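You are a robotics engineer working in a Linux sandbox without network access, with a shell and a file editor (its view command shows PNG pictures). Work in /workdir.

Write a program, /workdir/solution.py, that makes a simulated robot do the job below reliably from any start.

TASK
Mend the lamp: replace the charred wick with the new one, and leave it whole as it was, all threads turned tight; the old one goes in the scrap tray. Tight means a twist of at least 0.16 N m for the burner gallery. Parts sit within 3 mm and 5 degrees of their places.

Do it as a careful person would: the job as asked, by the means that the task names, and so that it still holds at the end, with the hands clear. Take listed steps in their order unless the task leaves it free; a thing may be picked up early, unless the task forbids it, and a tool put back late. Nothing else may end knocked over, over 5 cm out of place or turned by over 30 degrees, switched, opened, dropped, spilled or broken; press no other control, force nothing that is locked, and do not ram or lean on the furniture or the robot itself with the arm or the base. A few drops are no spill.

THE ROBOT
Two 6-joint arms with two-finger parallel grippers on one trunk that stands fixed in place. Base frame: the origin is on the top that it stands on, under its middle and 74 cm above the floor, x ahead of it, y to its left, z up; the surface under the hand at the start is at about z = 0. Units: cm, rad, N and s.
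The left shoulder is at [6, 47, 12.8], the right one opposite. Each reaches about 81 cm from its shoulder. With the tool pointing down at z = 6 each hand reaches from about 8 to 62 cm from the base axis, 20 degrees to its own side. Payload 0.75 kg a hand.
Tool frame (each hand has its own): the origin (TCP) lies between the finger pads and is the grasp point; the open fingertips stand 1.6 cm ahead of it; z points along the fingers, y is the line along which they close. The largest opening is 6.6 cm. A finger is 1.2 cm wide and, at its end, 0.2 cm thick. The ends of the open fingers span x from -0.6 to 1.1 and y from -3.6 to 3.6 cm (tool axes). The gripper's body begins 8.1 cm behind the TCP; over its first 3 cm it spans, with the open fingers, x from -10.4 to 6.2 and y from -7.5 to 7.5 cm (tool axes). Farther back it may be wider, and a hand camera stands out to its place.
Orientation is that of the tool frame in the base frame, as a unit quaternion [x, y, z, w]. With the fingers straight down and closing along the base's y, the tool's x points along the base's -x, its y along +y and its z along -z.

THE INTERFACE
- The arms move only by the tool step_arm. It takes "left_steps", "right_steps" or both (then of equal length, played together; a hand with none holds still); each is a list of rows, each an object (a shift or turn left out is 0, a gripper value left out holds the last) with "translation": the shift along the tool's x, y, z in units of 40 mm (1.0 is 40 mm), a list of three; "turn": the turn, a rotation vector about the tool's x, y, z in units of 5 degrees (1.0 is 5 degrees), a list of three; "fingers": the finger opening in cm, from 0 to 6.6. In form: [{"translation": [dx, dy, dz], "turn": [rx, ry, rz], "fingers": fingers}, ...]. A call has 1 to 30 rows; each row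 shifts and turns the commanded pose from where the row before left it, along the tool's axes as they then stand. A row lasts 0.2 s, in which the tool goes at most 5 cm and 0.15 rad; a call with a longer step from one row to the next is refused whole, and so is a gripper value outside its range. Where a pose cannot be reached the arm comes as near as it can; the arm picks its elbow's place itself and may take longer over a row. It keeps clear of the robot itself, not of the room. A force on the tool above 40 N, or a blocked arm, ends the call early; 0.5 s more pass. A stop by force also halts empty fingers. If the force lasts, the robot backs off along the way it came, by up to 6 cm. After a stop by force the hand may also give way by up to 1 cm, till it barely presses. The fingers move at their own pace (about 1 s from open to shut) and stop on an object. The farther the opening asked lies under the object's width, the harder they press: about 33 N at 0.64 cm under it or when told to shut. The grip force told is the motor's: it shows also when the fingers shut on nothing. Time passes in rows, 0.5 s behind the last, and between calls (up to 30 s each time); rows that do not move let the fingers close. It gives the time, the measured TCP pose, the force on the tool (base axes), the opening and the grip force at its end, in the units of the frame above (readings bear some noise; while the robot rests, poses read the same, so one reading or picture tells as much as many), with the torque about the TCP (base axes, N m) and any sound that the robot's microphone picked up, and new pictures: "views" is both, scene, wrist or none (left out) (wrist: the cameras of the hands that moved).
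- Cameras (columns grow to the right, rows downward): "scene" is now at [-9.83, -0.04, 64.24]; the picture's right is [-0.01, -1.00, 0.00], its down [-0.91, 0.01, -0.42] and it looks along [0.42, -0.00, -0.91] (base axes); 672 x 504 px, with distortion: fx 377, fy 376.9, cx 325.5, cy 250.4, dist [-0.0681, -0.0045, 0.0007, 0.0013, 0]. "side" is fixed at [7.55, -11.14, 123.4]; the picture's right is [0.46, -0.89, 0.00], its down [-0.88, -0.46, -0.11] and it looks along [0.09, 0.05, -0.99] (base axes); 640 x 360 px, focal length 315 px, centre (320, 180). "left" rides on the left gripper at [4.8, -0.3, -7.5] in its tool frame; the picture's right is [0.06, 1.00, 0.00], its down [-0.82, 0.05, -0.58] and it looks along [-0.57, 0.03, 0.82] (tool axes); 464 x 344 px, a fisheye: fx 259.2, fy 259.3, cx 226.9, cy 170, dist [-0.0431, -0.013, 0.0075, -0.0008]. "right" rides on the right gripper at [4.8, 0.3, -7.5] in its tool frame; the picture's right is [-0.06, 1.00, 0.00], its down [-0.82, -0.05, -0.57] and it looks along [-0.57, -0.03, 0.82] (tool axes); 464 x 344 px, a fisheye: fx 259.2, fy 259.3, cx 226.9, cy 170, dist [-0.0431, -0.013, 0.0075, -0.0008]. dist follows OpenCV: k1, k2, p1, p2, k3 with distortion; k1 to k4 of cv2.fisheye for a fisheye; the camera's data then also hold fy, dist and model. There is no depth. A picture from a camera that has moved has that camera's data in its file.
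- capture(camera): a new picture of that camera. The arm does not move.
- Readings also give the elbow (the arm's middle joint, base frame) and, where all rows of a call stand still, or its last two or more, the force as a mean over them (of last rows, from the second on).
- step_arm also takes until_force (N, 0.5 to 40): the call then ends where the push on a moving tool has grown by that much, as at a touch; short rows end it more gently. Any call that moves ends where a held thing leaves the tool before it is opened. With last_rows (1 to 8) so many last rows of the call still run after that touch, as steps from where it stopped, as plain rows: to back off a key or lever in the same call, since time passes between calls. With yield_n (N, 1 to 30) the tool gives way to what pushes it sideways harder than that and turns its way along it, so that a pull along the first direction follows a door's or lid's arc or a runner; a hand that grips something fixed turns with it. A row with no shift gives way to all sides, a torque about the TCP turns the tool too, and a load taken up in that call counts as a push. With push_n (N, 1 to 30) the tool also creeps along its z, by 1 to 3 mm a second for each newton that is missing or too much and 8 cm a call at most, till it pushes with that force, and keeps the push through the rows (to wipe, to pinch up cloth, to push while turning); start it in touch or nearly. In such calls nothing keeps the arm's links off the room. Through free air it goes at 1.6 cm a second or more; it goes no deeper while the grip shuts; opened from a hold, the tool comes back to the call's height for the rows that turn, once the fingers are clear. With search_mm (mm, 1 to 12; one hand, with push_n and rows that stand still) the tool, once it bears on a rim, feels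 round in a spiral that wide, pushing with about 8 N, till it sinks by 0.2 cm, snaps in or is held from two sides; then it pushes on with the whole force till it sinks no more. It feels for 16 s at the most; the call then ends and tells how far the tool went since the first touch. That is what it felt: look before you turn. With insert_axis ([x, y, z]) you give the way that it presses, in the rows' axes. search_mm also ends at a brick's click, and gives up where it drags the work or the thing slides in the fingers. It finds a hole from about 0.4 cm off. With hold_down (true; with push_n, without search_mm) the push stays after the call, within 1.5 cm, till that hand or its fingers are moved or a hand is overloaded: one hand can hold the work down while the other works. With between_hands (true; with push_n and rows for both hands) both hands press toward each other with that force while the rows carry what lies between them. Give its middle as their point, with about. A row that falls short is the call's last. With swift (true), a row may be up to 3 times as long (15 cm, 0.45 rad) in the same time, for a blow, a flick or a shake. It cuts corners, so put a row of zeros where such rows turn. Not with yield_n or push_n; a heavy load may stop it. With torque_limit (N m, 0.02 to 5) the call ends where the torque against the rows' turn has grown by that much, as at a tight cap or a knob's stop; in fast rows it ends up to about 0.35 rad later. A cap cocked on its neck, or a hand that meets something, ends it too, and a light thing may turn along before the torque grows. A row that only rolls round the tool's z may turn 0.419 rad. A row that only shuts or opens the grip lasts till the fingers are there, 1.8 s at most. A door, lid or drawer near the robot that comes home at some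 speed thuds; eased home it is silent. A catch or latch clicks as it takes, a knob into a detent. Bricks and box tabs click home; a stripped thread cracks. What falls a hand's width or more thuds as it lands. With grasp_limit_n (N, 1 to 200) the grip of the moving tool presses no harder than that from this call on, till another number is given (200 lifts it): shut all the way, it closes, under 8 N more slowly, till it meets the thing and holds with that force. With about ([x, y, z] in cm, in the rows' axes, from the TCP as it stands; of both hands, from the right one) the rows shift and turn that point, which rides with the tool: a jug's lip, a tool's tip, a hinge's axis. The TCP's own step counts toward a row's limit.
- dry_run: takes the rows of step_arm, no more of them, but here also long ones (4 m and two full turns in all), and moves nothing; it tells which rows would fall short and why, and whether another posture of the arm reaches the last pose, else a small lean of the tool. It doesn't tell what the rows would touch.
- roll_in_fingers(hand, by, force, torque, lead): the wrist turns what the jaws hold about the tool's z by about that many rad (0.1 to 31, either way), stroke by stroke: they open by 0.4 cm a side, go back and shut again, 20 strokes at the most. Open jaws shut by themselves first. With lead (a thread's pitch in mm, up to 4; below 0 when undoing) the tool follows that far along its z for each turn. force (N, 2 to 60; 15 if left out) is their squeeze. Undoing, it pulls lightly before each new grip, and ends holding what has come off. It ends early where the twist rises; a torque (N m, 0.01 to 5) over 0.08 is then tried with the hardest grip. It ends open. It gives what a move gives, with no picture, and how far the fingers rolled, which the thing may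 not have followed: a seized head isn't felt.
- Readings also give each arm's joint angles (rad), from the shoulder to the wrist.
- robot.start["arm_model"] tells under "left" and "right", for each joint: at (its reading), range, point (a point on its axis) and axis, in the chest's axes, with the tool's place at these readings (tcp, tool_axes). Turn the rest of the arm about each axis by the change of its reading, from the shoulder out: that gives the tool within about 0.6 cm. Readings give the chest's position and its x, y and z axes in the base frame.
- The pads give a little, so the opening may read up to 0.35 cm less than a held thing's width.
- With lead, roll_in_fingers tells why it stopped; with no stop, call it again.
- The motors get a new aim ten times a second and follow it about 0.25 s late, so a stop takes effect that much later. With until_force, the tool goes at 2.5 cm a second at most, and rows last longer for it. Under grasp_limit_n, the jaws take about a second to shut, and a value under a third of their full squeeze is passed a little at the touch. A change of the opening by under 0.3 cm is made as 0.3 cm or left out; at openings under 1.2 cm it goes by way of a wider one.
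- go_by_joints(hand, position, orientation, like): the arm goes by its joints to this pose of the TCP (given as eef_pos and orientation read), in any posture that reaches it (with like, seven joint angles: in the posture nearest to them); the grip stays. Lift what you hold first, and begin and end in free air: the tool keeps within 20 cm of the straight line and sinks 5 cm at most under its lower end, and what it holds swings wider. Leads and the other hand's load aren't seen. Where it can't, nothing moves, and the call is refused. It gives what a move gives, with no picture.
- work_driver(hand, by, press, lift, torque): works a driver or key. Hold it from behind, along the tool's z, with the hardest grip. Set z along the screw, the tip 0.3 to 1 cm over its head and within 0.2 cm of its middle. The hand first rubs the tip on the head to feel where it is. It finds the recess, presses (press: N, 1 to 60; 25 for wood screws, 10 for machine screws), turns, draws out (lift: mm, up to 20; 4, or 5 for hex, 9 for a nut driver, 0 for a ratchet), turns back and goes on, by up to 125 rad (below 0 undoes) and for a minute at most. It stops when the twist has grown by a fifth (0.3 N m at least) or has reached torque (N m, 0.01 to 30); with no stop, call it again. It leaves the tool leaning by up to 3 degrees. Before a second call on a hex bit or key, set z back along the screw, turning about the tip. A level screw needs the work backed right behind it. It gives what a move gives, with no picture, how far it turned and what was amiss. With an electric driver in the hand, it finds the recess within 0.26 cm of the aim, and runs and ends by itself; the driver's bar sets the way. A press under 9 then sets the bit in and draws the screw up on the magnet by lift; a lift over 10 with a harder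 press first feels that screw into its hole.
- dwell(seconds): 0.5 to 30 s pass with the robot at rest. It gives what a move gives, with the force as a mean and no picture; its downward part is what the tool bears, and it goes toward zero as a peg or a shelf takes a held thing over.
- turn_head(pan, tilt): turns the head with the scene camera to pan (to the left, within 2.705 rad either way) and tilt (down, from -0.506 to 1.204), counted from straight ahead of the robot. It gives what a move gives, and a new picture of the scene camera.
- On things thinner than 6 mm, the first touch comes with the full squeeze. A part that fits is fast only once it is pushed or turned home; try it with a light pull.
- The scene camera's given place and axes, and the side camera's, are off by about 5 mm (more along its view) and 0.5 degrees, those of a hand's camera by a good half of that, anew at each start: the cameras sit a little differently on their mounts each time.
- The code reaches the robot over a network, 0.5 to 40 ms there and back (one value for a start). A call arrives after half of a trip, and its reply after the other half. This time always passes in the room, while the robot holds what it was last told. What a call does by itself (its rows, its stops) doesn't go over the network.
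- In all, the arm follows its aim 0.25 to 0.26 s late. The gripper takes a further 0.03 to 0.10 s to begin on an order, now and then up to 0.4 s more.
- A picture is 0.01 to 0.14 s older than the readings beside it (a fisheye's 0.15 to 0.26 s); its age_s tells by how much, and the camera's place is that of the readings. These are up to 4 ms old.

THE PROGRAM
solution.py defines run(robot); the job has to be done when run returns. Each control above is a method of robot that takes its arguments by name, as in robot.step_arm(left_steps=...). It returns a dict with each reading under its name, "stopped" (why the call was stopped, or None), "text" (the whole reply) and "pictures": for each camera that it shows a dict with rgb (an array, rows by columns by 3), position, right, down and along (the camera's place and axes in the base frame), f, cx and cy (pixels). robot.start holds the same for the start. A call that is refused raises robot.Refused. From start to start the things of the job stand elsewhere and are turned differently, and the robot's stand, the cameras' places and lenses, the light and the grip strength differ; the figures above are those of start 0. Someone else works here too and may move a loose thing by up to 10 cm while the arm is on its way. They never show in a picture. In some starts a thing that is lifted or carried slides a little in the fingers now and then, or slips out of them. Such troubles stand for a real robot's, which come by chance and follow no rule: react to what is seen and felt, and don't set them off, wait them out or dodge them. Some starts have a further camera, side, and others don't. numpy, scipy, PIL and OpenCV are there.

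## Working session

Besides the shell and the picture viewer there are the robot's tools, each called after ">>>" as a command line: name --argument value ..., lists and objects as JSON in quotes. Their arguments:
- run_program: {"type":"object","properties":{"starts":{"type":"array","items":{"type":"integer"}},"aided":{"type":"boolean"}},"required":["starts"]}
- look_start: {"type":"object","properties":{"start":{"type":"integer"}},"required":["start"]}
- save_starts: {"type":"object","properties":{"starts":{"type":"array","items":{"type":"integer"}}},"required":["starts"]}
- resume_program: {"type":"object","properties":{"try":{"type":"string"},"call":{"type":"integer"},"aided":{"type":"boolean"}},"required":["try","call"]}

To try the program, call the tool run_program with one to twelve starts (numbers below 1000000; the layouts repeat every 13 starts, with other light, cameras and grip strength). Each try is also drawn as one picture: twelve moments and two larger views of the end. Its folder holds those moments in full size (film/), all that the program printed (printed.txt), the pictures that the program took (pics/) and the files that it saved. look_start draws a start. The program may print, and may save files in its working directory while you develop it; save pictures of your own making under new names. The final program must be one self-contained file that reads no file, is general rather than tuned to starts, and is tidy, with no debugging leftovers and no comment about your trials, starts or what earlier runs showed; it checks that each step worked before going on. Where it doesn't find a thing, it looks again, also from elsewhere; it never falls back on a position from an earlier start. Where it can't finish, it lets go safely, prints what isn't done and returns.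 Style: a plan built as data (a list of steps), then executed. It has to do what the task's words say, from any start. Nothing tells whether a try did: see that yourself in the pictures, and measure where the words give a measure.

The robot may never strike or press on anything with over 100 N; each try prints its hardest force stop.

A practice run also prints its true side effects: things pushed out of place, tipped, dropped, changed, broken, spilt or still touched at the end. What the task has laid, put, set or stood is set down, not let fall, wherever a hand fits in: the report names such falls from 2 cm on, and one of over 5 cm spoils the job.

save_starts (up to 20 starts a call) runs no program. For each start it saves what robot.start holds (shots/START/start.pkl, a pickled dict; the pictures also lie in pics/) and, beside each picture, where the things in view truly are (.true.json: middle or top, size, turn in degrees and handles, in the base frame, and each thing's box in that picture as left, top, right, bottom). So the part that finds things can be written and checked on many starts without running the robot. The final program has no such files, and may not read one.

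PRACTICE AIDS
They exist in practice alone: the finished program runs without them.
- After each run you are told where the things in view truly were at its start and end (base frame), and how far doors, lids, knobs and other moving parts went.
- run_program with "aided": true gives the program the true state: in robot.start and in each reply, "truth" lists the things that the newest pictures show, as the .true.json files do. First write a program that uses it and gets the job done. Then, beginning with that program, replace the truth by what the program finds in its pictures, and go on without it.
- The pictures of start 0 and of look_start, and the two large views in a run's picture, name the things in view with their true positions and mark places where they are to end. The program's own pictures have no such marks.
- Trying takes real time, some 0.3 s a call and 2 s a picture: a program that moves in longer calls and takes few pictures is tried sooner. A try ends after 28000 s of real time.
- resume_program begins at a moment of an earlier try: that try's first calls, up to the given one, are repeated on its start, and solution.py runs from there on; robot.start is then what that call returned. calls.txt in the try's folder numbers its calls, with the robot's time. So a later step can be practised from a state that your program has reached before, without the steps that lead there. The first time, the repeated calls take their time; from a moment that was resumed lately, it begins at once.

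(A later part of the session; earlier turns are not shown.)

>>> run_program --starts '[40,41,42,43,44,45,46,47,48,49,50,51]' --aided true

```text
start 40: the program ran to its end; ended at 1363 s after 392 calls; force stops 0; side effects: none; picture: runs/050_start40/film.png
truly, at the start (base frame, cm): lamp base middle [17.1, -6.9, 7.0], turned -99.0 degrees; new wick middle [-2.1, -18.0, 1.8], turned -76.0 degrees; lamp chimney middle [17.1, -6.9, 17.9], turned -99.0 degrees; lamp shade middle [17.1, -6.9, 17.3], turned -99.0 degrees; burner gallery middle [17.1, -6.9, 11.2], turned -99.0 degrees; flame spreader middle [17.1, -6.9, 13.9], turned -99.0 degrees; scrap top [21.6, -27.3, 0.4], turned -114.0 degrees; leaflet middle [45.0, -33.7, 13.3], turned -78.0 degrees; scrap tray middle [21.6, -27.3, 1.1], turned -114.0 degrees
truly, at the end (base frame, cm): lamp base middle [17.1, -6.9, 7.0], turned -99.0 degrees; new wick middle [-2.1, -18.0, 1.8], turned -76.0 degrees; lamp chimney middle [17.0, -6.9, 17.9], turned -99.0 degrees; lamp shade middle [29.4, -9.2, 4.8], turned -176.0 degrees; burner gallery middle [17.1, -6.9, 11.2], turned -99.0 degrees; flame spreader middle [17.1, -6.9, 13.9], turned -99.0 degrees; scrap top [21.6, -27.3, 0.4], turned -114.0 degrees; leaflet middle [46.1, -34.4, 13.3], turned -80.0 degrees; scrap tray middle [21.6, -27.3, 1.1], turned -114.0 degrees
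[3] INJECT shade at [24. -9. 28.] | [3] dropped | [3] search 36 pics: [24.2 -9.   7.5] t90 true ([29.4, -9.2, 4.8], 129) | [3] the shade is not found | [3] search 36 pics: [24.2 -9.   7.5] t90 true ([29.4, -9.2, 4.8], 129) | [3] the shade is not found | [3] search 36 pics: [24.2 -9.   7.5] t90 true ([29.4, -9.2, 4.8], 129) | [3] the shade is not found
NOT DONE from 3 392 calls 1362.6 s, cpu 249

start 41: the program ran to its end; ended at 1151 s after 434 calls; force stops 0; side effects: none; picture: runs/050_start41/film.png
truly, at the start (base frame, cm): lamp base middle [18.0, -8.8, 7.0], turned -88.0 degrees; new wick middle [4.2, -13.9, 1.8], turned -99.0 degrees; lamp chimney middle [18.0, -8.8, 17.9], turned -88.0 degrees; lamp shade middle [18.0, -8.8, 17.3], turned -88.0 degrees; flame spreader middle [18.0, -8.8, 13.9], turned -88.0 degrees; scrap top [14.4, -28.4, 0.4], turned -76.0 degrees; leaflet middle [50.6, -39.8, 13.3], turned -91.0 degrees; scrap tray middle [14.4, -28.4, 1.1], turned -76.0 degrees
truly, at the end (base frame, cm): lamp base middle [18.0, -8.9, 7.0], turned -88.0 degrees; new wick middle [4.5, -13.7, 1.8], turned -96.0 degrees; lamp chimney middle [34.7, -18.9, 6.8], turned -118.0 degrees; lamp shade middle [42.0, -5.0, 4.1], turned -111.0 degrees; burner gallery middle [18.0, -8.9, 11.2], turned -88.0 degrees; flame spreader middle [-2.2, -28.1, 1.7], turned -32.0 degrees; charred wick middle [18.0, -8.9, 12.2], turned -88.0 degrees; scrap top [14.4, -28.4, 0.4], turned -76.0 degrees; leaflet middle [50.6, -39.8, 13.3], turned -91.0 degrees; scrap tray middle [14.4, -28.4, 1.1], turned -76.0 degrees
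[6] INJECT flame spreader at [ 23. -20.  18.] | [6] dropped | [6] search 9 pics: [ 32.7 -28.5   1.6] t179 true ([33.1, -27.9, 1.7], 180) | [6] search 3 pics: [ -2.8 -28.    1.8] t90 true ([-2.2, -28.0, 1.8], 90) | [6] the jaws read 0.0 cm on the flame spreader | [6] search 9 pics: [ -5.3 -18.5   1.6] t178 true ([-4.6, -18.3, 1.7], 180) | [6] search 9 pics: [ 33.1 -36.1   1.3] t59 true ([33.9, -36.8, 1.7], 90) | [6] the jaws read 0.0 cm on the flame spreader | [6] the jaws read 0.0 cm on the flame spreader
NOT DONE from 6 434 calls 1150.6 s, cpu 185

start 42: the program ran to its end; ended at 1725 s after 897 calls; force stops 0; side effects: ol spreader on the floor; picture: runs/050_start42/film.png
truly, at the start (base frame, cm): lamp base middle [19.1, -0.7, 7.0], turned -73.0 degrees; new wick middle [1.4, -8.6, 1.8], turned -101.0 degrees; lamp chimney middle [19.1, -0.7, 17.9], turned -73.0 degrees; lamp shade middle [19.1, -0.7, 17.3], turned -73.0 degrees; flame spreader middle [19.1, -0.7, 13.9], turned -73.0 degrees; scrap top [12.9, -20.6, 0.4], turned -107.0 degrees; leaflet middle [39.9, -39.5, 13.3], turned -87.0 degrees; scrap tray middle [12.9, -20.6, 1.1], turned -107.0 degrees; wooden holder middle [13.3, 26.4, 0.8], turned -114.0 degrees
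truly, at the end (base frame, cm): lamp base middle [19.3, -1.3, 7.0], turned -74.0 degrees; new wick middle [19.3, -1.2, 12.2], turned -125.0 degrees; lamp chimney middle [22.4, -36.7, 6.8], turned -115.0 degrees; lamp shade middle [40.3, 1.0, 4.1], turned -93.0 degrees; burner gallery middle [19.3, -1.3, 11.2], turned -106.0 degrees; flame spreader middle [-26.5, -23.1, -72.7], turned -89.0 degrees; charred wick middle [12.6, -20.6, 2.2], turned -70.0 degrees; scrap top [12.9, -20.6, 0.4], turned -107.0 degrees; leaflet middle [39.9, -39.5, 13.3], turned -87.0 degrees; wooden holder middle [13.3, 26.4, 0.8], turned -114.0 degrees
[9] INJECT charred wick at [ 17. -11.  19.] | [9] dropped | [9] search 3 pics: [ 17.5 -11.    1.8] t0 true ([17.7, -11.3, 1.8], 0) | [10] 1.0mm/0.6deg | [11] 0.4mm/0.4deg | [12] the twist is 0.39 N m; 0.7mm/0.4deg | [13] INJECT flame spreader at [ -0. -18.   9.] | [13] dropped | [13] search 12 pics: [ 13.  -20.7   2. ] t0 true ([-26.5, -23.1, -72.7], 59) | [13] the jaws read 2.8 cm on the flame spreader | [13] the jaws read 2.75 cm on the flame spreader | [13] the jaws read 2.8 cm on the flame spreader
NOT DONE from 13 897 calls 1724.6 s, cpu 123

start 43: the program ran to its end; ended at 599 s after 376 calls; force stops 0; side effects: ol chimney is still touched; picture: runs/050_start43/film.png
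truly, at the start (base frame, cm): lamp base middle [17.7, 0.9, 7.0], turned -81.0 degrees; new wick middle [2.1, -14.4, 1.8], turned -80.0 degrees; lamp chimney middle [17.7, 0.9, 17.9], turned -81.0 degrees; lamp shade middle [17.7, 0.9, 17.3], turned -81.0 degrees; burner gallery middle [17.7, 0.9, 11.2], turned -81.0 degrees; flame spreader middle [17.7, 0.9, 13.9], turned -81.0 degrees; scrap top [21.6, -20.9, 0.4], turned -111.0 degrees; leaflet middle [43.4, -36.0, 13.3], turned -90.0 degrees; scrap tray middle [21.6, -20.9, 1.1], turned -111.0 degrees
truly, at the end (base frame, cm): lamp base middle [17.7, 0.9, 7.0], turned -81.0 degrees; new wick middle [2.1, -14.4, 1.8], turned -80.0 degrees; lamp chimney middle [26.5, -47.2, 34.6], turned 119.0 degrees; lamp shade middle [47.0, 2.0, 4.1], turned -107.0 degrees; burner gallery middle [17.7, 0.9, 11.2], turned -81.0 degrees; flame spreader middle [17.7, 0.9, 13.9], turned -81.0 degrees; charred wick middle [17.7, 0.9, 12.2], turned -81.0 degrees; scrap top [21.6, -20.9, 0.4], turned -111.0 degrees; leaflet middle [43.4, -36.0, 13.3], turned -90.0 degrees; scrap tray middle [21.6, -20.9, 1.1], turned -111.0 degrees
[4] INJECT chimney at [21. -5. 19.] | [4] dropped | [4] search 3 pics: [ 8.6  2.1 11. ] t36 true ([12.3, -1.7, 15.7], 82) | [4] the chimney does not meet the bench where it should | [4] the chimney does not meet the bench where it should | [4] the chimney does not meet the bench where it should | [G] the chimney does not meet the bench where it should | [G] the chimney does not meet the bench where it should | [G] the chimney does not meet the bench where it should | [G] the chimney does not meet the bench where it should
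NOT DONE from 4 376 calls 599.2 s, cpu 69

start 44: the program ran to its end; ended at 1304 s after 641 calls; force stops 0; side effects: none; picture: runs/050_start44/film.png
truly, at the start (base frame, cm): lamp base middle [16.0, 3.3, 7.0], turned -95.0 degrees; new wick middle [0.8, -15.4, 1.8], turned -84.0 degrees; lamp chimney middle [16.0, 3.3, 17.9], turned -95.0 degrees; lamp shade middle [16.0, 3.3, 17.3], turned -95.0 degrees; flame spreader middle [16.0, 3.3, 13.9], turned -95.0 degrees; scrap top [14.1, -19.5, 0.4], turned -61.0 degrees; leaflet middle [39.4, -35.1, 13.3], turned -103.0 degrees; scrap tray middle [14.1, -19.5, 1.1], turned -61.0 degrees; wooden holder middle [16.4, 31.2, 0.8], turned -94.0 degrees
truly, at the end (base frame, cm): lamp base middle [16.2, 2.6, 7.0], turned -95.0 degrees; new wick middle [16.2, 2.6, 12.2], turned -171.0 degrees; lamp chimney middle [23.1, -36.2, 6.8], turned -142.0 degrees; lamp shade middle [44.2, 2.6, 4.1], turned -161.0 degrees; burner gallery middle [-3.2, -24.3, 2.0], turned 43.0 degrees; flame spreader middle [27.7, -13.1, 1.3], turned -105.0 degrees; charred wick middle [14.0, -19.6, 2.2], turned -102.0 degrees; scrap top [14.1, -19.5, 0.4], turned -61.0 degrees; leaflet middle [39.4, -35.1, 13.3], turned -103.0 degrees; wooden holder middle [16.4, 31.2, 0.8], turned -94.0 degrees
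[3] INJECT shade at [31. -3. 28.] | [3] dropped | [3] search 6 pics: [31.1 -2.9  4. ] t0 true ([31.3, -2.6, 4.1], 0) | [8] INJECT burner gallery at [30. -3. 14.] | [8] dropped | [8] search 9 pics: [28.6 -8.7  1.9] t0 true ([28.7, -8.5, 2.0], 0) | [10] 1.0mm/0.5deg | [11] the right arm cannot reach [16.  3. 18.] | [11] the right arm finds no clear way to [16.  3. 18.] | [11] the right arm finds no clear way to [16.  3. 18.] | [11] the right arm finds no clear way to [16.  3. 18.]
NOT DONE from 11 641 calls 1303.6 s, cpu 142

start 45: the program ran to its end; ended at 651 s after 277 calls; force stops 2, the hardest at 46 N; side effects: none; picture: runs/050_start45/film.png
truly, at the start (base frame, cm): lamp base middle [16.2, -2.9, 7.0], turned -82.0 degrees; new wick middle [-3.1, -12.8, 1.8], turned -106.0 degrees; lamp chimney middle [16.2, -2.9, 17.9], turned -82.0 degrees; lamp shade middle [16.2, -2.9, 17.3], turned -82.0 degrees; burner gallery middle [16.2, -2.9, 11.2], turned -82.0 degrees; flame spreader middle [16.2, -2.9, 13.9], turned -82.0 degrees; scrap top [12.3, -20.6, 0.4], turned -91.0 degrees; leaflet middle [40.1, -37.0, 13.3], turned -71.0 degrees; scrap tray middle [12.3, -20.6, 1.1], turned -91.0 degrees; wooden holder middle [12.5, 26.7, 0.8], turned -71.0 degrees
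truly, at the end (base frame, cm): lamp base middle [16.3, -3.6, 7.0], turned -80.0 degrees; new wick middle [-3.1, -12.8, 1.8], turned -106.0 degrees; lamp chimney middle [21.9, -34.5, 6.8], turned -122.0 degrees; lamp shade middle [34.3, 7.0, 4.1], turned -4.0 degrees; burner gallery middle [16.3, -3.6, 11.2], turned -80.0 degrees; flame spreader middle [7.8, -2.6, 1.3], turned 90.0 degrees; charred wick middle [16.3, -3.6, 12.2], turned -80.0 degrees; scrap top [12.3, -20.6, 0.4], turned -91.0 degrees; leaflet middle [40.1, -37.0, 13.3], turned -71.0 degrees; wooden holder middle [12.5, 26.7, 0.8], turned -71.0 degrees
[3] INJECT shade at [32. -5. 25.] | [3] dropped | [3] search 6 pics: [35.6 -4.5  3.9] t0 true ([35.8, -4.3, 4.1], 0) | [5] the left arm was stopped: stopped in row 3 (left hand): the force on the tool passed its limit at 46 N (the readings are from after the stop); the commanded pose is now the measured one | [5] the left arm was stopped: stopped in row 4 (left hand): the force on the tool passed its limit at 40 N (the readings are from after the stop); the commanded pose is now the measured one | [6] INJECT flame spreader at [11. -6. 16.] | [6] dropped | [6] search 3 pics: [11.5 -2.3  1.8] t91 true ([7.8, -2.6, 1.3], 59) | [6] the hand cannot get at the flame spreader | [6] search 3 pics: [14.8 -1.9  1.4] t60 true ([7.8, -2.6, 1.3], 59) | [6] the hand cannot get at the flame spreader | [6] search 4 pics: [12.6 -0.5  1.3] t60 true ([7.8, -2.6, 1.3], 59) | [6] the hand cannot get at the flame spreader
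NOT DONE from 6 277 calls 651.2 s, cpu 124

start 46: the program ran to its end; ended at 1653 s after 936 calls; force stops 0; side effects: ol wick old was dropped, not set down; picture: runs/050_start46/film.png
truly, at the start (base frame, cm): lamp base middle [16.2, -9.6, 7.0], turned -75.0 degrees; new wick middle [-3.7, -19.5, 1.8], turned -102.0 degrees; lamp chimney middle [16.2, -9.6, 17.9], turned -75.0 degrees; lamp shade middle [16.2, -9.6, 17.3], turned -75.0 degrees; burner gallery middle [16.2, -9.6, 11.2], turned -75.0 degrees; flame spreader middle [16.2, -9.6, 13.9], turned -75.0 degrees; scrap top [12.9, -30.7, 0.4], turned -102.0 degrees; leaflet middle [47.0, -36.1, 13.3], turned -81.0 degrees; scrap tray middle [12.9, -30.7, 1.1], turned -102.0 degrees
truly, at the end (base frame, cm): lamp base middle [16.4, -10.1, 7.0], turned -76.0 degrees; new wick middle [16.5, -10.2, 12.2], turned -138.0 degrees; lamp chimney middle [16.4, -10.1, 17.9], turned -76.0 degrees; lamp shade middle [16.5, -10.3, 17.3], turned -77.0 degrees; burner gallery middle [16.4, -10.1, 11.2], turned -124.0 degrees; flame spreader middle [16.4, -10.1, 13.9], turned -74.0 degrees; charred wick middle [12.8, -26.6, 2.2], turned -74.0 degrees; scrap top [12.9, -30.7, 0.4], turned -102.0 degrees; leaflet middle [47.0, -36.1, 13.3], turned -81.0 degrees; scrap tray middle [12.9, -30.7, 1.1], turned -102.0 degrees
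[3] INJECT shade at [32. -6. 22.] | [3] dropped | [3] search 6 pics: [31.9 -3.2  3.8] t0 true ([32.7, -3.6, 4.1], 0) | [9] INJECT charred wick at [ 12. -26.  12.] | [9] dropped | [9] search 3 pics: [ 12.6 -26.4   1.8] t0 true ([12.8, -26.6, 2.2], 0) | [10] 0.8mm/0.4deg | [11] 0.5mm/0.5deg | [12] the twist is 0.31 N m; 0.6mm/0.3deg | [13] 0.9mm/0.9deg | [15] 0.9mm/0.2deg | [16] 1.4mm/0.3deg
ALL DONE 936 calls 1653.4 s, cpu 119

start 47: the program ran to its end; ended at 498 s after 205 calls; force stops 0; side effects: none; picture: runs/050_start47/film.png
truly, at the start (base frame, cm): lamp base middle [17.4, 2.5, 7.0], turned -109.0 degrees; new wick middle [-2.7, -14.2, 1.8], turned -124.0 degrees; lamp chimney middle [17.4, 2.5, 17.9], turned -109.0 degrees; lamp shade middle [17.4, 2.5, 17.3], turned -109.0 degrees; burner gallery middle [17.4, 2.5, 11.2], turned -109.0 degrees; flame spreader middle [17.4, 2.5, 13.9], turned -109.0 degrees; scrap top [19.4, -19.3, 0.4], turned -76.0 degrees; scrap tray middle [19.4, -19.3, 1.1], turned -76.0 degrees; leaflet middle [40.7, -38.4, 13.3], turned -96.0 degrees; wooden holder middle [-3.2, 15.0, 0.8], turned -65.0 degrees
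truly, at the end (base frame, cm): 
[6] INJECT flame spreader at [25. -4. 16.] | [6] dropped | [6] search 3 pics: [28.6 -4.2  1.4] t59 true None | [6] the hand cannot get at the flame spreader | [6] search 3 pics: [29.  -3.6  1.6] t179 true None | [6] the hand cannot get at the flame spreader | [6] search 3 pics: [29.  -3.7  1.7] t180 true None | [6] the hand cannot get at the flame spreader
NOT DONE from 6 205 calls 497.7 s, cpu 69

start 48: the program ran to its end; ended at 586 s after 195 calls; force stops 0; side effects: none; picture: runs/050_start48/film.png
truly, at the start (base frame, cm): lamp base middle [18.7, -0.7, 7.0], turned -67.0 degrees; new wick middle [-0.5, -9.8, 1.8], turned -117.0 degrees; lamp chimney middle [18.7, -0.7, 17.9], turned -67.0 degrees; lamp shade middle [18.7, -0.7, 17.3], turned -67.0 degrees; flame spreader middle [18.7, -0.7, 13.9], turned -67.0 degrees; scrap top [12.5, -23.3, 0.4], turned -81.0 degrees; leaflet middle [40.4, -39.0, 13.3], turned -80.0 degrees; scrap tray middle [12.5, -23.3, 1.1], turned -81.0 degrees
truly, at the end (base frame, cm): lamp base middle [18.7, -0.7, 7.0], turned -67.0 degrees; new wick middle [-0.5, -9.8, 1.8], turned -117.0 degrees; lamp chimney middle [23.8, -36.7, 6.8], turned -113.0 degrees; lamp shade middle [39.6, 0.4, 4.1], turned -88.0 degrees; burner gallery middle [18.7, -0.7, 11.2], turned -67.0 degrees; flame spreader middle [18.7, -0.7, 13.9], turned -67.0 degrees; charred wick middle [18.7, -0.7, 12.2], turned -67.0 degrees; scrap top [12.5, -23.3, 0.4], turned -81.0 degrees; leaflet middle [40.4, -39.0, 13.3], turned -80.0 degrees
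[5] the left arm cannot reach [17.  3.  3.] | [5] the left arm cannot reach [17.  5.  4.] | [5] the left arm cannot reach [17.  5.  4.] | [5] the left arm cannot reach [17.  5.  4.]
NOT DONE from 5 195 calls 586.3 s, cpu 39

start 49: the program ran to its end; ended at 2593 s after 1148 calls; force stops 0; side effects: none; picture: runs/050_start49/film.png
truly, at the start (base frame, cm): lamp base middle [14.4, -5.5, 7.0], turned -89.0 degrees; new wick middle [-7.4, -9.3, 1.8], turned -106.0 degrees; lamp chimney middle [14.4, -5.5, 17.9], turned -89.0 degrees; lamp shade middle [14.4, -5.5, 17.3], turned -89.0 degrees; burner gallery middle [14.4, -5.5, 11.2], turned -89.0 degrees; flame spreader middle [14.4, -5.5, 13.9], turned -89.0 degrees; scrap top [10.9, -26.6, 0.4], turned -98.0 degrees; leaflet middle [37.4, -34.9, 13.3], turned -94.0 degrees; scrap tray middle [10.9, -26.6, 1.1], turned -98.0 degrees
truly, at the end (base frame, cm): lamp base middle [14.6, -6.1, 7.0], turned -89.0 degrees; new wick middle [-7.4, -9.3, 1.8], turned -106.0 degrees; lamp chimney middle [-6.7, -31.3, 6.8], turned -39.0 degrees; lamp shade middle [33.3, 1.8, 4.1], turned -108.0 degrees; burner gallery middle [23.8, -20.7, 2.0], turned -140.0 degrees; flame spreader middle [23.2, -32.2, 1.7], turned -37.0 degrees; charred wick middle [-2.2, -22.5, 1.7], turned -77.0 degrees; scrap top [10.9, -26.6, 0.4], turned -98.0 degrees; leaflet middle [37.4, -34.9, 13.3], turned -94.0 degrees
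[6] INJECT flame spreader at [ 23. -19.  16.] | [6] dropped | [6] search 3 pics: [ 23.3 -18.4   1.3] t58 true ([22.7, -18.4, 1.3], 59) | [9] INJECT charred wick at [ 14. -14.  17.] | [9] dropped | [9] search 3 pics: [ 13.4 -16.7   1.9] t180 true ([12.8, -16.7, 1.8], 180) | [9] search 3 pics: [ 13.4 -16.7   1.9] t179 true ([12.8, -16.7, 1.8], 180) | [9] search 3 pics: [ -1.  -22.1   1.7] t96 true ([-1.6, -22.5, 1.7], 97) | [9] search 3 pics: [ -1.9 -21.9   1.7] t97 true ([-2.5, -22.3, 1.7], 97) | [9] search 3 pics: [ -1.8 -21.8   1.7] t97 true ([-2.3, -22.1, 1.7], 97) | [9] search 3 pics: [ -1.5 -22.3   1.7] t97 true ([-2.1, -22.6, 1.7], 97) | [9] the charred wick cannot be taken the right way | [9] search 3 pics: [ -1.7 -21.7   1.7] t97 true ([-2.3, -22.0, 1.7], 97) | [9] search 3 pics: [ -1.7 -21.6   1.7] t98 true ([-2.3, -22.0, 1.7], 97) | [9] search 3 pics: [ -1.7 -21.9   1.7] t97 true ([-2.3, -22.2, 1.7], 97) | [9] search 3 pics: [ -1.6 -22.2   1.7] t98 true ([-2.3, -22.6, 1.7], 97) | [9] search 3 pics: [ -1.8 -21.8   1.7] t97 true ([-2.4, -22.1, 1.7], 97) | [9] search 3 pics: [ -1.6 -22.1   1.7] t98 true ([-2.2, -22.4, 1.7], 97) | [9] the charred wick cannot be taken the right way | [9] search 3 pics: [ -1.7 -21.9   1.7] t96 true ([-2.3, -22.2, 1.7], 97) | [9] search 3 pics: [ -1.7 -21.9   1.7] t96 true ([-2.3, -22.2, 1.7], 97) | [9] search 3 pics: [ -1.6 -22.3   1.7] t98 true ([-2.2, -22.6, 1.7], 97) | [9] search 3 pics: [ -1.8 -21.8   1.7] t96 true ([-2.4, -22.1, 1.7], 97) | [9] search 3 pics: [ -1.6 -22.1   1.7] t97 true ([-2.2, -22.4, 1.7], 97) | [9] search 3 pics: [ -1.7 -21.8   1.7] t97 true ([-2.3, -22.1, 1.7], 97) | [9] the charred wick cannot be taken the right way
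NOT DONE from 9 1148 calls 2593.2 s, cpu 235

start 50: the program ran to its end; ended at 1248 s after 353 calls; force stops 0; side effects: none; picture: runs/050_start50/film.png
truly, at the start (base frame, cm): lamp base middle [16.4, -13.2, 7.0], turned -89.0 degrees; new wick middle [6.1, -25.1, 1.8], turned -91.0 degrees; lamp chimney middle [16.4, -13.2, 17.9], turned -89.0 degrees; lamp shade middle [16.4, -13.2, 17.3], turned -89.0 degrees; burner gallery middle [16.4, -13.2, 11.2], turned -89.0 degrees; flame spreader middle [16.4, -13.2, 13.9], turned -89.0 degrees; scrap top [19.0, -31.1, 0.4], turned -99.0 degrees; leaflet middle [43.7, -38.0, 13.3], turned -94.0 degrees; scrap tray middle [19.0, -31.1, 1.1], turned -99.0 degrees
truly, at the end (base frame, cm): lamp base middle [16.4, -13.2, 7.0], turned -89.0 degrees; new wick middle [6.1, -25.1, 1.8], turned -91.0 degrees; lamp chimney middle [16.4, -13.2, 17.9], turned -89.0 degrees; lamp shade middle [30.8, -24.8, 4.8], turned -68.0 degrees; burner gallery middle [16.4, -13.2, 11.2], turned -89.0 degrees; flame spreader middle [16.4, -13.2, 13.9], turned -89.0 degrees; charred wick middle [16.4, -13.2, 12.2], turned -89.0 degrees; scrap top [18.9, -31.1, 0.4], turned -99.0 degrees; leaflet middle [48.0, -39.1, 13.3], turned -105.0 degrees; scrap tray middle [18.9, -31.1, 1.1], turned -99.0 degrees
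[3] INJECT shade at [ 23. -15.  28.] | [3] dropped | [3] search 33 pics: [ 23.4 -15.3   7.5] t90 true ([30.8, -24.8, 4.8], 129) | [3] the shade is not found | [3] search 33 pics: [ 23.4 -15.3   7.5] t90 true ([30.8, -24.8, 4.8], 129) | [3] the shade is not found | [3] search 33 pics: [ 23.4 -15.3   7.5] t90 true ([30.8, -24.8, 4.8], 129) | [3] the shade is not found
NOT DONE from 3 353 calls 1247.6 s, cpu 254

start 51: the program ran to its end; ended at 1858 s after 632 calls; force stops 0; side effects: none; picture: runs/050_start51/film.png
truly, at the start (base frame, cm): lamp base middle [18.4, 1.1, 7.0], turned -67.0 degrees; new wick middle [0.6, -18.5, 1.8], turned -81.0 degrees; lamp chimney middle [18.4, 1.1, 17.9], turned -67.0 degrees; lamp shade middle [18.4, 1.1, 17.3], turned -67.0 degrees; burner gallery middle [18.4, 1.1, 11.2], turned -67.0 degrees; flame spreader middle [18.4, 1.1, 13.9], turned -67.0 degrees; scrap top [15.1, -20.6, 0.4], turned -64.0 degrees; leaflet middle [37.5, -37.7, 13.3], turned -97.0 degrees; scrap tray middle [15.1, -20.6, 1.1], turned -64.0 degrees
truly, at the end (base frame, cm): 
[8] INJECT burner gallery at [26. -9. 16.] | [8] dropped | [8] search 39 pics: [26.4 -9.3  2.8] t90 true None | [8] the burner gallery is not found | [8] search 39 pics: [26.4 -9.3  2.8] t90 true None | [8] the burner gallery is not found | [8] search 39 pics: [26.4 -9.3  2.8] t90 true None | [8] the burner gallery is not found
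NOT DONE from 8 632 calls 1857.8 s, cpu 330
```

```bash
cd /workdir/runs; echo 48; sed -n '/^== 5/,$p' 050_start48/detail.txt | cut -c1-210 | head -24; grep -E "calib|spot" 050_start48/detail.txt | cut -c1-200; echo 45; sed -n '/^== 5/,/^== 6/p' 050_start45/detail.txt | cut -c1-210 | head -40; grep spot 050_start45/detail.txt
```

```text
48
== 5 at call 117 t=254.6 cpu=30
>> hold the lamp's foot
     [120] left travel [15.39  9.95  5.62] z [ 0.21 -0.84 -0.5 ] q [ 61.  -7. 143.  -8.   1.   9.] err [8.36 4.66 1.53]
     fit #21 lamp: at [18.29 -1.05  7.01] moved [ 0.18 -0.31  0.07] tilt [0.11 0.29] n=125 share=0.83 | err [-0.41 -0.35  0.01] true tilt 0
     [127] left move [16.61  5.52  4.38] err [86.11 80.14 -0.47] mm F [-1.7   3.25  2.47]
>>   the left arm cannot reach [17.  3.  3.]
     sight12.0 #22 lamp: at [18.28 -0.66  6.63] moved [ 0.17  0.09 -0.37] tilt [0.13 0.09] n=206 share=1.00 | err [-0.42  0.04 -0.37] true tilt 0
     pattern tray 0.65 [ 12.  -23.2   0. ] 280 | err [-0.5  0.1] yaw -81.0
     sight12.0 #22 holder: at [ 0.94 11.61  0.41] moved [-0.01 -0.   -0.39] tilt [-0.01 -0.01] n=37 share=0.95
     sight12.0 #22 new wick: at [-0.94 -9.96  1.75] moved [-0.03  0.03 -0.03] tilt [ 0. -0.] n=35 share=0.85 | err [-0.44 -0.16 -0.05] true tilt 0
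     [137] left move [28.64 23.89  9.7 ] err [29.58 78.65 49.77] mm F [ 7.44 -3.99  0.87]
     [142] left move [27.56 24.77 13.48] err [31.38 55.33 55.21] mm F [ 6.8  -4.51  2.58]
     [144] left travel [15.39  9.95  5.62] z [ 0.21 -0.84 -0.5 ] q [ 62. -17. 146.  -5.  12.   6.] err [5.91 8.26 3.19]
     fit #23 lamp: at [18.2  -1.2   6.94] moved [ 0.1  -0.46 -0.  ] tilt [ 0.05 -0.1 ] n=94 share=0.82 | err [-0.5  -0.5  -0.06] true tilt 0
>>   the left arm cannot reach [17.  5.  4.]
     sight12.0 #24 lamp: at [18.31 -0.66  6.56] moved [ 0.21  0.08 -0.44] tilt [0.13 0.09] n=204 share=1.00 | err [-0.39  0.04 -0.44] true tilt 0
     pattern tray 0.66 [ 12.  -23.2   0. ] 280 | err [-0.5  0.1] yaw -81.0
     sight12.0 #24 holder: at [ 0.92 11.57  0.57] moved [-0.02 -0.04 -0.23] tilt [-0.01 -0.  ] n=37 share=0.95
     sight12.0 #24 new wick: at [ -0.85 -10.03   1.23] moved [ 0.05 -0.05 -0.55] tilt [ 0. -0.] n=36 share=0.88 | err [-0.35 -0.23 -0.57] true tilt 0
     [155] left move [25.42 22.9  11.96] err [27.12 53.28 49.34] mm F [ 6.62 -4.75  1.91]
     [160] left move [24.41 24.06 15.69] err [26.55 32.06 51.99] mm F [ 5.56 -5.16  2.54]
     [162] left travel [15.39  9.95  5.62] z [ 0.21 -0.84 -0.5 ] q [ 64. -19. 148. -13.  12.  14.] err [5.11 8.56 3.54]
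     fit #25 lamp: at [18.26 -1.13  6.91] moved [ 0.15 -0.38 -0.03] tilt [-0.04 -0.19] n=99 share=0.78 | err [-0.44 -0.43 -0.09] true tilt 0
>>   the left arm cannot reach [17.  5.  4.]
     calib [ 1.02  0.28 -0.14 -2.6   1.3  -1.13  0.03  0.05 -0.01] [18.09 -0.93 18.  ]
     calib [ 1.22  0.26 -0.02 -2.84  1.05 -1.11 -0.07  0.07 -0.01] [18.15 -0.77 18.  ]
     calib [ 1.17  0.26 -0.04 -2.82  1.06 -1.19 -0.07  0.09 -0.01] [18.14 -0.77 18.  ]
     calib [ 1.04  0.25 -0.06 -2.77  1.17 -1.49 -0.12  0.01 -0.01] [18.13 -0.81 18.  ]
     calib [ 1.05  0.27 -0.12 -2.82  1.36 -1.46 -0.21 -0.09 -0.01] [18.12 -0.86 18.  ]
     calib [ 0.42  0.1  -0.09  0.99  0.32 -0.18  0.01  0.02  0.  ] [18.11 -0.73 18.  ]
     calib [ 0.36  0.01  0.28  1.06 -0.36 -0.22 -0.    0.    0.  ] [18.17 -0.99 18.  ]
     calib [ 0.32  0.03  0.1   1.04 -0.05 -0.42  0.01  0.05  0.  ] [18.15 -0.9  18.  ]
     calib [ 0.37  0.05  0.02  0.94  0.15 -0.4   0.11  0.01  0.  ] [18.13 -0.83 18.  ]
     calib [ 0.29  0.05 -0.01  1.03  0.22 -0.57  0.07  0.    0.01] [18.12 -0.8  18.  ]
     spot (array([38.97,  0.1 ,  0.  ]), 0)
     spot (array([ 23.31, -37.  ,   0.  ]), 0)
45
== 5 at call 162 t=377.4 cpu=86
>> hold the lamp's foot
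     [165] left travel [13.86  7.82  5.62] z [ 0.17 -0.85 -0.5 ] q [ 74.  -4. 146.  -0. -10.   1.] err [2.04 2.9  0.79]
     fit #31 lamp: at [16.41 -3.24  6.93] moved [ 0.38 -0.24 -0.  ] tilt [-0.25 -0.28] n=283 share=0.83 | err [ 0.21 -0.34 -0.07] true tilt 0
     [171] left move [15.09  3.44  4.3 ] err [12.5  30.12 -9.49] mm F [-0.21  7.14  3.2 ]
     [176] left move [15.51  1.32  3.25] err [  6.94  25.52 -14.82] mm F [ 0.53 10.61  7.88]
     [177] t=420.8 step_arm stopped=stopped in row 3 (left hand): the force on the tool passed its limit at 46 N (the readings are from after the stop); the commanded pose is now the measured one heard=None
>>   the left arm was stopped: stopped in row 3 (left hand): the force on the tool passed its limit at 46 N (the readings are from after the stop); the commanded pose is now the measured one
     sight12.0 #32 lamp: at [16.16 -2.9   6.59] moved [ 0.13  0.09 -0.41] tilt [ 0.07 -0.19] n=229 share=0.98 | err [-0.04  0.3  -0.41] true tilt 0
     pattern tray 0.67 [ 12. -20.   0.] 272 | err [-0.3  0.6] yaw -91.0
     sight12.0 #32 holder: at [12.39 26.87  0.79] moved [-0.17 -0.17 -0.01] tilt [-0.01 -0.01] n=35 share=0.85
     sight12.0 #32 new wick: at [ -3.29 -12.43   1.74] moved [-0.01 -0.   -0.04] tilt [ 0.02 -0.01] n=39 share=0.87 | err [-0.19  0.37 -0.06] true tilt 0
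     [180] t=425.2 step_arm stopped=stopped in row 4 (left hand): the force on the tool passed its limit at 40 N (the readings are from after the stop); the commanded pose is now the measured one heard=None
>>   the left arm was stopped: stopped in row 4 (left hand): the force on the tool passed its limit at 40 N (the readings are from after the stop); the commanded pose is now the measured one
     sight12.0 #33 lamp: at [16.26 -3.2   6.52] moved [ 0.22 -0.2  -0.48] tilt [ 0.1 -0.2] n=234 share=1.00 | err [-0.04  0.3  -0.48] true tilt 0
     pattern tray 0.66 [ 12. -20.   0.] 272 | err [-0.3  0.6] yaw -91.0
     sight12.0 #33 holder: at [12.41 26.86  0.79] moved [-0.15 -0.17 -0.01] tilt [-0.  0.] n=28 share=0.68
     sight12.0 #33 new wick: at [ -3.29 -12.43   1.74] moved [-0.   -0.   -0.04] tilt [ 0.02 -0.01] n=39 share=0.87 | err [-0.19  0.37 -0.06] true tilt 0
     [183] left travel [13.86  7.82  5.62] z [ 0.17 -0.85 -0.5 ] q [ 81.   8. 146.   3. -34.  -0.] err [-1.12 -1.1  -0.47]
     fit #34 lamp: at [16.69 -3.75  6.93] moved [ 0.66 -0.76  0.  ] tilt [-0.32 -0.11] n=347 share=0.84 | err [ 0.39 -0.25 -0.07] true tilt 0
     [189] left move [15.37  2.92  4.3 ] err [-8.49 -2.36 -8.6 ] mm F [ 0.44 -5.07 -6.92]
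     [194] left move [15.8   0.79  3.25] err [-1.94 -0.08 -4.25] mm F [-0.32 -2.21 -6.83]
     [196] left feel (-0.6, 0.8) past -0.08 off [ 0.55 -1.67  0.  ] mm F [-2.09  7.34  8.22] w 6.59
     [197] left press -11.0 at [15.88  0.79  2.58] off [ 0.87 -0.09 -0.51] mm turn [-0.17 -0.17 -0.09] F [ 2.39 -0.42 16.64] w 6.59
     [198] left press -17.6 at [15.85  0.85  2.56] off [ 0.57  0.61 -0.21] mm turn [-0.03 -0.43 -0.4 ] F [ 1.33  2.01 24.3 ] w 6.59
     [199] left press -22.0 at [15.88  0.88  2.56] off [ 0.88  0.91 -0.  ] mm turn [-0.08 -0.31 -0.19] F [ 2.04  3.14 29.34] w 6.59
== 6 at call 199 t=451.9 cpu=90
     spot (array([36.24,  5.39,  0.  ]), 0)
     spot (array([33.93,  6.66,  0.  ]), 0)
     spot (array([ 21.86, -34.82,   0.  ]), 0)
     spot (array([ -3.94, -27.93,   0.  ]), 0)
```

```bash
cd /workdir/runs; echo 44; sed -n '/^== 11/,$p' 050_start44/detail.txt | cut -c1-210 | head -40; grep -E "calib" 050_start44/detail.txt | sed -n 5p | cut -c1-200; echo; sed -n '/^== 11/,/^== 12/p' 044_start31/detail.txt | grep -E "travel|move" | cut -c1-200 | head; grep -h "left travel" 044_start22/detail.txt 044_start*/detail.txt | grep -E "z \[.* -0.5 *\]" | cut -c1-160 | head -30
```

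```text
44
== 11 at call 510 t=1063.5 cpu=123
>> put the burner gallery on
     way burner gallery at [33.71 -3.61 -0.15] axis [0. 0. 1.] grade 0 z [ 0.  0. -1.]
     [511] right travel [33.71 -3.61  8.35] z [ 0.  0. -1.] q [57. 34. 66.  2. 78. 17.] err [ 0.16 -0.05  0.37]
     sight2.0 #69 burner gallery: at [32.68 -2.14  2.87] moved [-1.03  1.46  1.03] tilt [-0.37 -0.07] n=24 share=0.12 | err [ 2.48 -4.64  0.87] true tilt 0
     sight12.0 #69 burner gallery: at [30.    1.91  2.25] moved [-3.72  5.52  0.4 ] tilt [0.7  2.86] n=102 share=0.87 | err [-0.2  -0.59  0.25] true tilt 0
     way burner gallery at [30.    1.94  0.25] axis [0. 0. 1.] grade 1 z [-0.22  0.13 -0.97]
     [513] right travel [31.35  1.16  8.55] z [-0.22  0.13 -0.97] q [56. 42. 53. 17. 85. 83.] err [0.18 0.09 0.05]
     sight2.0 #70 burner gallery: at [29.94  2.32  1.81] moved [-0.06  0.38 -0.43] tilt [ 0.94 -0.04] n=184 share=0.95 | err [-0.26 -0.18 -0.19] true tilt 0
     [515] right move [30.51  1.99  4.74] err [-0.52 -0.8   0.92] mm F [1.46 1.59 3.57]
     [520] right move [29.95  2.32  2.32] err [-0.03  0.3  -0.35] mm F [ 8.08 12.17 -0.83]
     [522] right jaws (0, 200) -> 5.58 F [ 9.22 13.01  0.81]
     [524] right move [30.    2.34  4.74] err [ 0.64 -0.36 -1.81] mm F [-0.65 -1.14 -6.18]
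     way burner gallery at [ -3.39 -24.37   0.  ] axis [ 0. -0.  1.] grade 0 z [-0.  0. -1.]
     spot (array([ -3.39, -24.37,   0.  ]), 0)
     [529] right travel [ -3.44 -24.36   5.92] z [ 0.1  -0.24 -0.97] q [112.  -2. 128.   1.  68.  -2.] err [ 0.3  -0.26 -0.15]
     [531] right move [ -3.44 -24.36   4.92] err [1.   0.44 1.12] mm F [ 0.41 -2.16  1.84]
     [546] right feel (-2.0, 3.0) past -0.01 off [ 0.87 -1.38  0.  ] mm F [-0.69  0.93 18.14] w 5.55
     [549] right jaws (6.6,) -> 6.6 F [-2.32  6.69 -2.16]
     [550] right move [ -3.63 -23.86   4.84] err [ 0.96 -1.74  1.07] mm F [ 1.05  0.18 -6.16]
     [551] right move [ -3.99 -23.02   8.22] err [-0.2   0.19  0.24] mm F [ 0.67  0.42 -5.25]
     way burner gallery at [ -3.29 -24.52   0.01] axis [-0.  0.  1.] grade 0 z [-0.  0. -1.]
     [552] right travel [ -3.3  -24.51   8.51] z [-0.  0. -1.] q [112. -15. 134.   2.  60.  -3.] err [-0.04 -0.    0.1 ]
     sight2.0 #73 burner gallery: at [ -3.34 -24.51   2.03] moved [-0.04  0.    0.02] tilt [ 0.19 -0.11] n=185 share=0.92 | err [-0.14 -0.11  0.03] true tilt 0
     [554] right move [ -3.33 -24.51   5.04] err [-0.    0.13 -0.36] mm F [-1.24  0.52  3.74]
     [559] right move [ -3.33 -24.51   2.54] err [0.75 0.58 0.64] mm F [-1.52  6.7  -2.25]
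     [561] right jaws (0, 200) -> 5.58 F [-2.72  7.   -0.02]
     [562] right move [ -3.25 -24.47   5.11] err [ 0.36 -0.7   0.04] mm F [ 0.77  0.13 -6.93]
     sight0.8 #74 burner gallery: at [ -3.23 -24.51   4.61] moved [0.08 0.05 0.06] tilt [-0.05  0.04] n=247 share=0.84 | err [-0.13 -0.11  0.11] true tilt 0
     [565] right travel [16.06  2.5  18.31] z [ 0.01  0.   -1.  ] q [79. 31. 53.  2. 95. -3.] err [-0.55  0.29 -0.31]
     sight0.8 #75 burner gallery: at [15.51  2.8  17.48] moved [-0. -0.  0.] tilt [0.7  0.23] n=218 share=0.94 | err [-0.09 -0.2  -0.02] true tilt 1
     fit #75 lamp: at [16.03  2.4   7.  ] moved [-0.03 -0.1   0.  ] tilt [0.39 0.37] n=279 share=0.95 | err [-0.07 -0.2   0.  ] true tilt 0
     [568] right move [16.08  2.44 18.01] err [ 0.31 -0.11 -0.98] mm F [ 0.21 -0.46 -5.92]
     [590] right feel (-0.5, 1.5) past -1.58 off [-0.15  1.37  0.  ] mm F [ 2.03  9.73 11.64] w 5.55
     [592] right move [16.11  2.43 17.91] err [-0.2  -0.31 -1.79] mm F [-0.75 -3.27 -3.79]
     [593] right travel [16.08  2.44 18.31] z [ 0.01  0.   -1.  ] q [78. 31. 54.  1. 95. -3.] err [ 0.   -0.07 -0.27]
     sight0.8 #76 burner gallery: at [16.04  2.29 17.66] moved [-0.03 -0.08  0.12] tilt [ -3.22 -17.48] n=213 share=0.87 | err [-0.06 -0.21 -0.04] true tilt 19
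     fit #76 lamp: at [16.06  2.4   7.01] moved [-0.02 -0.04  0.01] tilt [0.22 0.25] n=306 share=0.94 | err [-0.14 -0.2   0.01] true tilt 0
>>   the right arm cannot reach [16.  3. 18.]
     [599] right move [16.07  2.45 19.07] err [-0.21 -0.45 -1.4 ] mm F [ -3.2  -15.87  -6.44]
     calib [ 0.57  0.38 -0.07 -1.73  0.43  2.66 -0.05  0.05  0.03] [15.95  3.03 18.  ]

     [394] right travel [ -3.89 -29.64   8.55] z [-0.  0. -1.] q [120. -25. 142.   1.  62.  -1.] err [0.08 0.07 0.27]
     sight2.0 #45 burner gallery: at [ -3.89 -29.61   2.04] moved [ 0.    0.03 -0.  ] tilt [ 0.08 -0.12] n=173 share=0.90 | err [-0.09 -0.01  0.04] true tilt 0
     [397] right move [ -3.89 -29.61   5.05] err [1.16 0.77 0.02] mm F [ 2.84 -3.16 -2.75]
     [402] right move [ -3.89 -29.61   2.55] err [ 0.44 -0.08 -0.09] mm F [ 0.37 -1.25  2.37]
     [405] right move [ -3.84 -29.68   4.98] err [ 0.6  -0.35  0.  ] mm F [ 0.52  0.62 -6.66]
     sight0.8 #46 burner gallery: at [ -3.83 -29.63   4.6 ] moved [0.01 0.   0.05] tilt [ 0.42 -0.22] n=240 share=0.84 | err [-0.03 -0.03  0.1 ] true tilt 0
     [408] right travel [16.32  2.48 18.2 ] z [ 0.   -0.01 -1.  ] q [78. 31. 53.  2. 96. -4.] err [-0.11 -0.01 -0.28]
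     sight0.8 #47 burner gallery: at [16.18  2.36 17.55] moved [-0.04 -0.19  0.02] tilt [ 0.78 -0.88] n=187 share=0.98 | err [ 0.18 -0.14 -0.05] true tilt 1
     fit #47 lamp: at [16.3   2.55  7.  ] moved [-0.05 -0.   -0.02] tilt [0.29 0.08] n=318 share=0.92 | err [ 0.2  -0.15  0.  ] true tilt 0
     [414] right move [16.35  2.68 17.86] err [-0.14 -0.49 -2.04] mm F [ 0.18  0.41 -5.56]
     [121] left travel [15.64  9.82  5.62] z [ 0.22 -0.84 -0.5 ] q [ 75.   3. 150.  -1. -33.  -0.] err [ 0.45  0.13 -0.15]
     [124] left travel [17.27  1.47  5.62] z [-0.09 -0.86 -0.5 ] q [ 65.  16. 129. -53. -34.  29.] err [ 0.33  0.14 -0.36]
     [122] left travel [15.24 12.69  5.62] z [ 0.23 -0.84 -0.5 ] q [ 76.  -1. 156.   3. -35.  -3.] err [ 0.07 -0.43  0.15]
     [121] left travel [15.64  9.82  5.62] z [ 0.22 -0.84 -0.5 ] q [ 75.   3. 150.  -1. -33.  -0.] err [ 0.45  0.13 -0.15]
     [114] left travel [15.23  5.8   5.62] z [-0.11 -0.86 -0.5 ] q [ 64.  10. 138. -53. -35.  31.] err [ 0.35 -0.14  0.03]
     [122] left travel [16.21 -1.75  5.62] z [ 0.03 -0.87 -0.5 ] q [ 74.  18. 125. -34. -25.  21.] err [ 0.39  0.42 -0.57]
     [120] left travel [15.89 11.44  5.62] z [ 0.23 -0.83 -0.5 ] q [ 75.   1. 153.   3. -37.  -1.] err [ 0.19 -0.56  0.22]
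     [114] left travel [19.29  9.96  5.62] z [-0.16 -0.85 -0.5 ] q [ 49.   9. 140. -70. -43.  30.] err [ 0.68 -0.2   0.04]
     [120] left travel [16.09  3.87  5.62] z [ 0.05 -0.86 -0.5 ] q [ 71.  11. 138. -25. -32.  13.] err [ 0.63  0.28 -0.28]
     [120] left travel [23.33  0.58  5.62] z [-0.4  -0.77 -0.5 ] q [ 50.  27. 108. -95. -54.  56.] err [0.43 0.11 0.16]
     [119] left travel [15.77 10.27  5.62] z [ 0.22 -0.84 -0.5 ] q [ 77.   4. 150.  -4. -34.  -2.] err [ 0.13 -0.43  0.14]
     [120] left travel [12.2  10.38  5.62] z [ 0.44 -0.75 -0.5 ] q [ 97.   5. 149.  53. -42. -26.] err [ 0.56  0.13 -0.34]
     [115] left travel [13.76 13.83  5.62] z [ 0.2  -0.84 -0.5 ] q [ 77.  -3. 158.  -1. -34.  -3.] err [ 0.05 -0.36  0.18]
```

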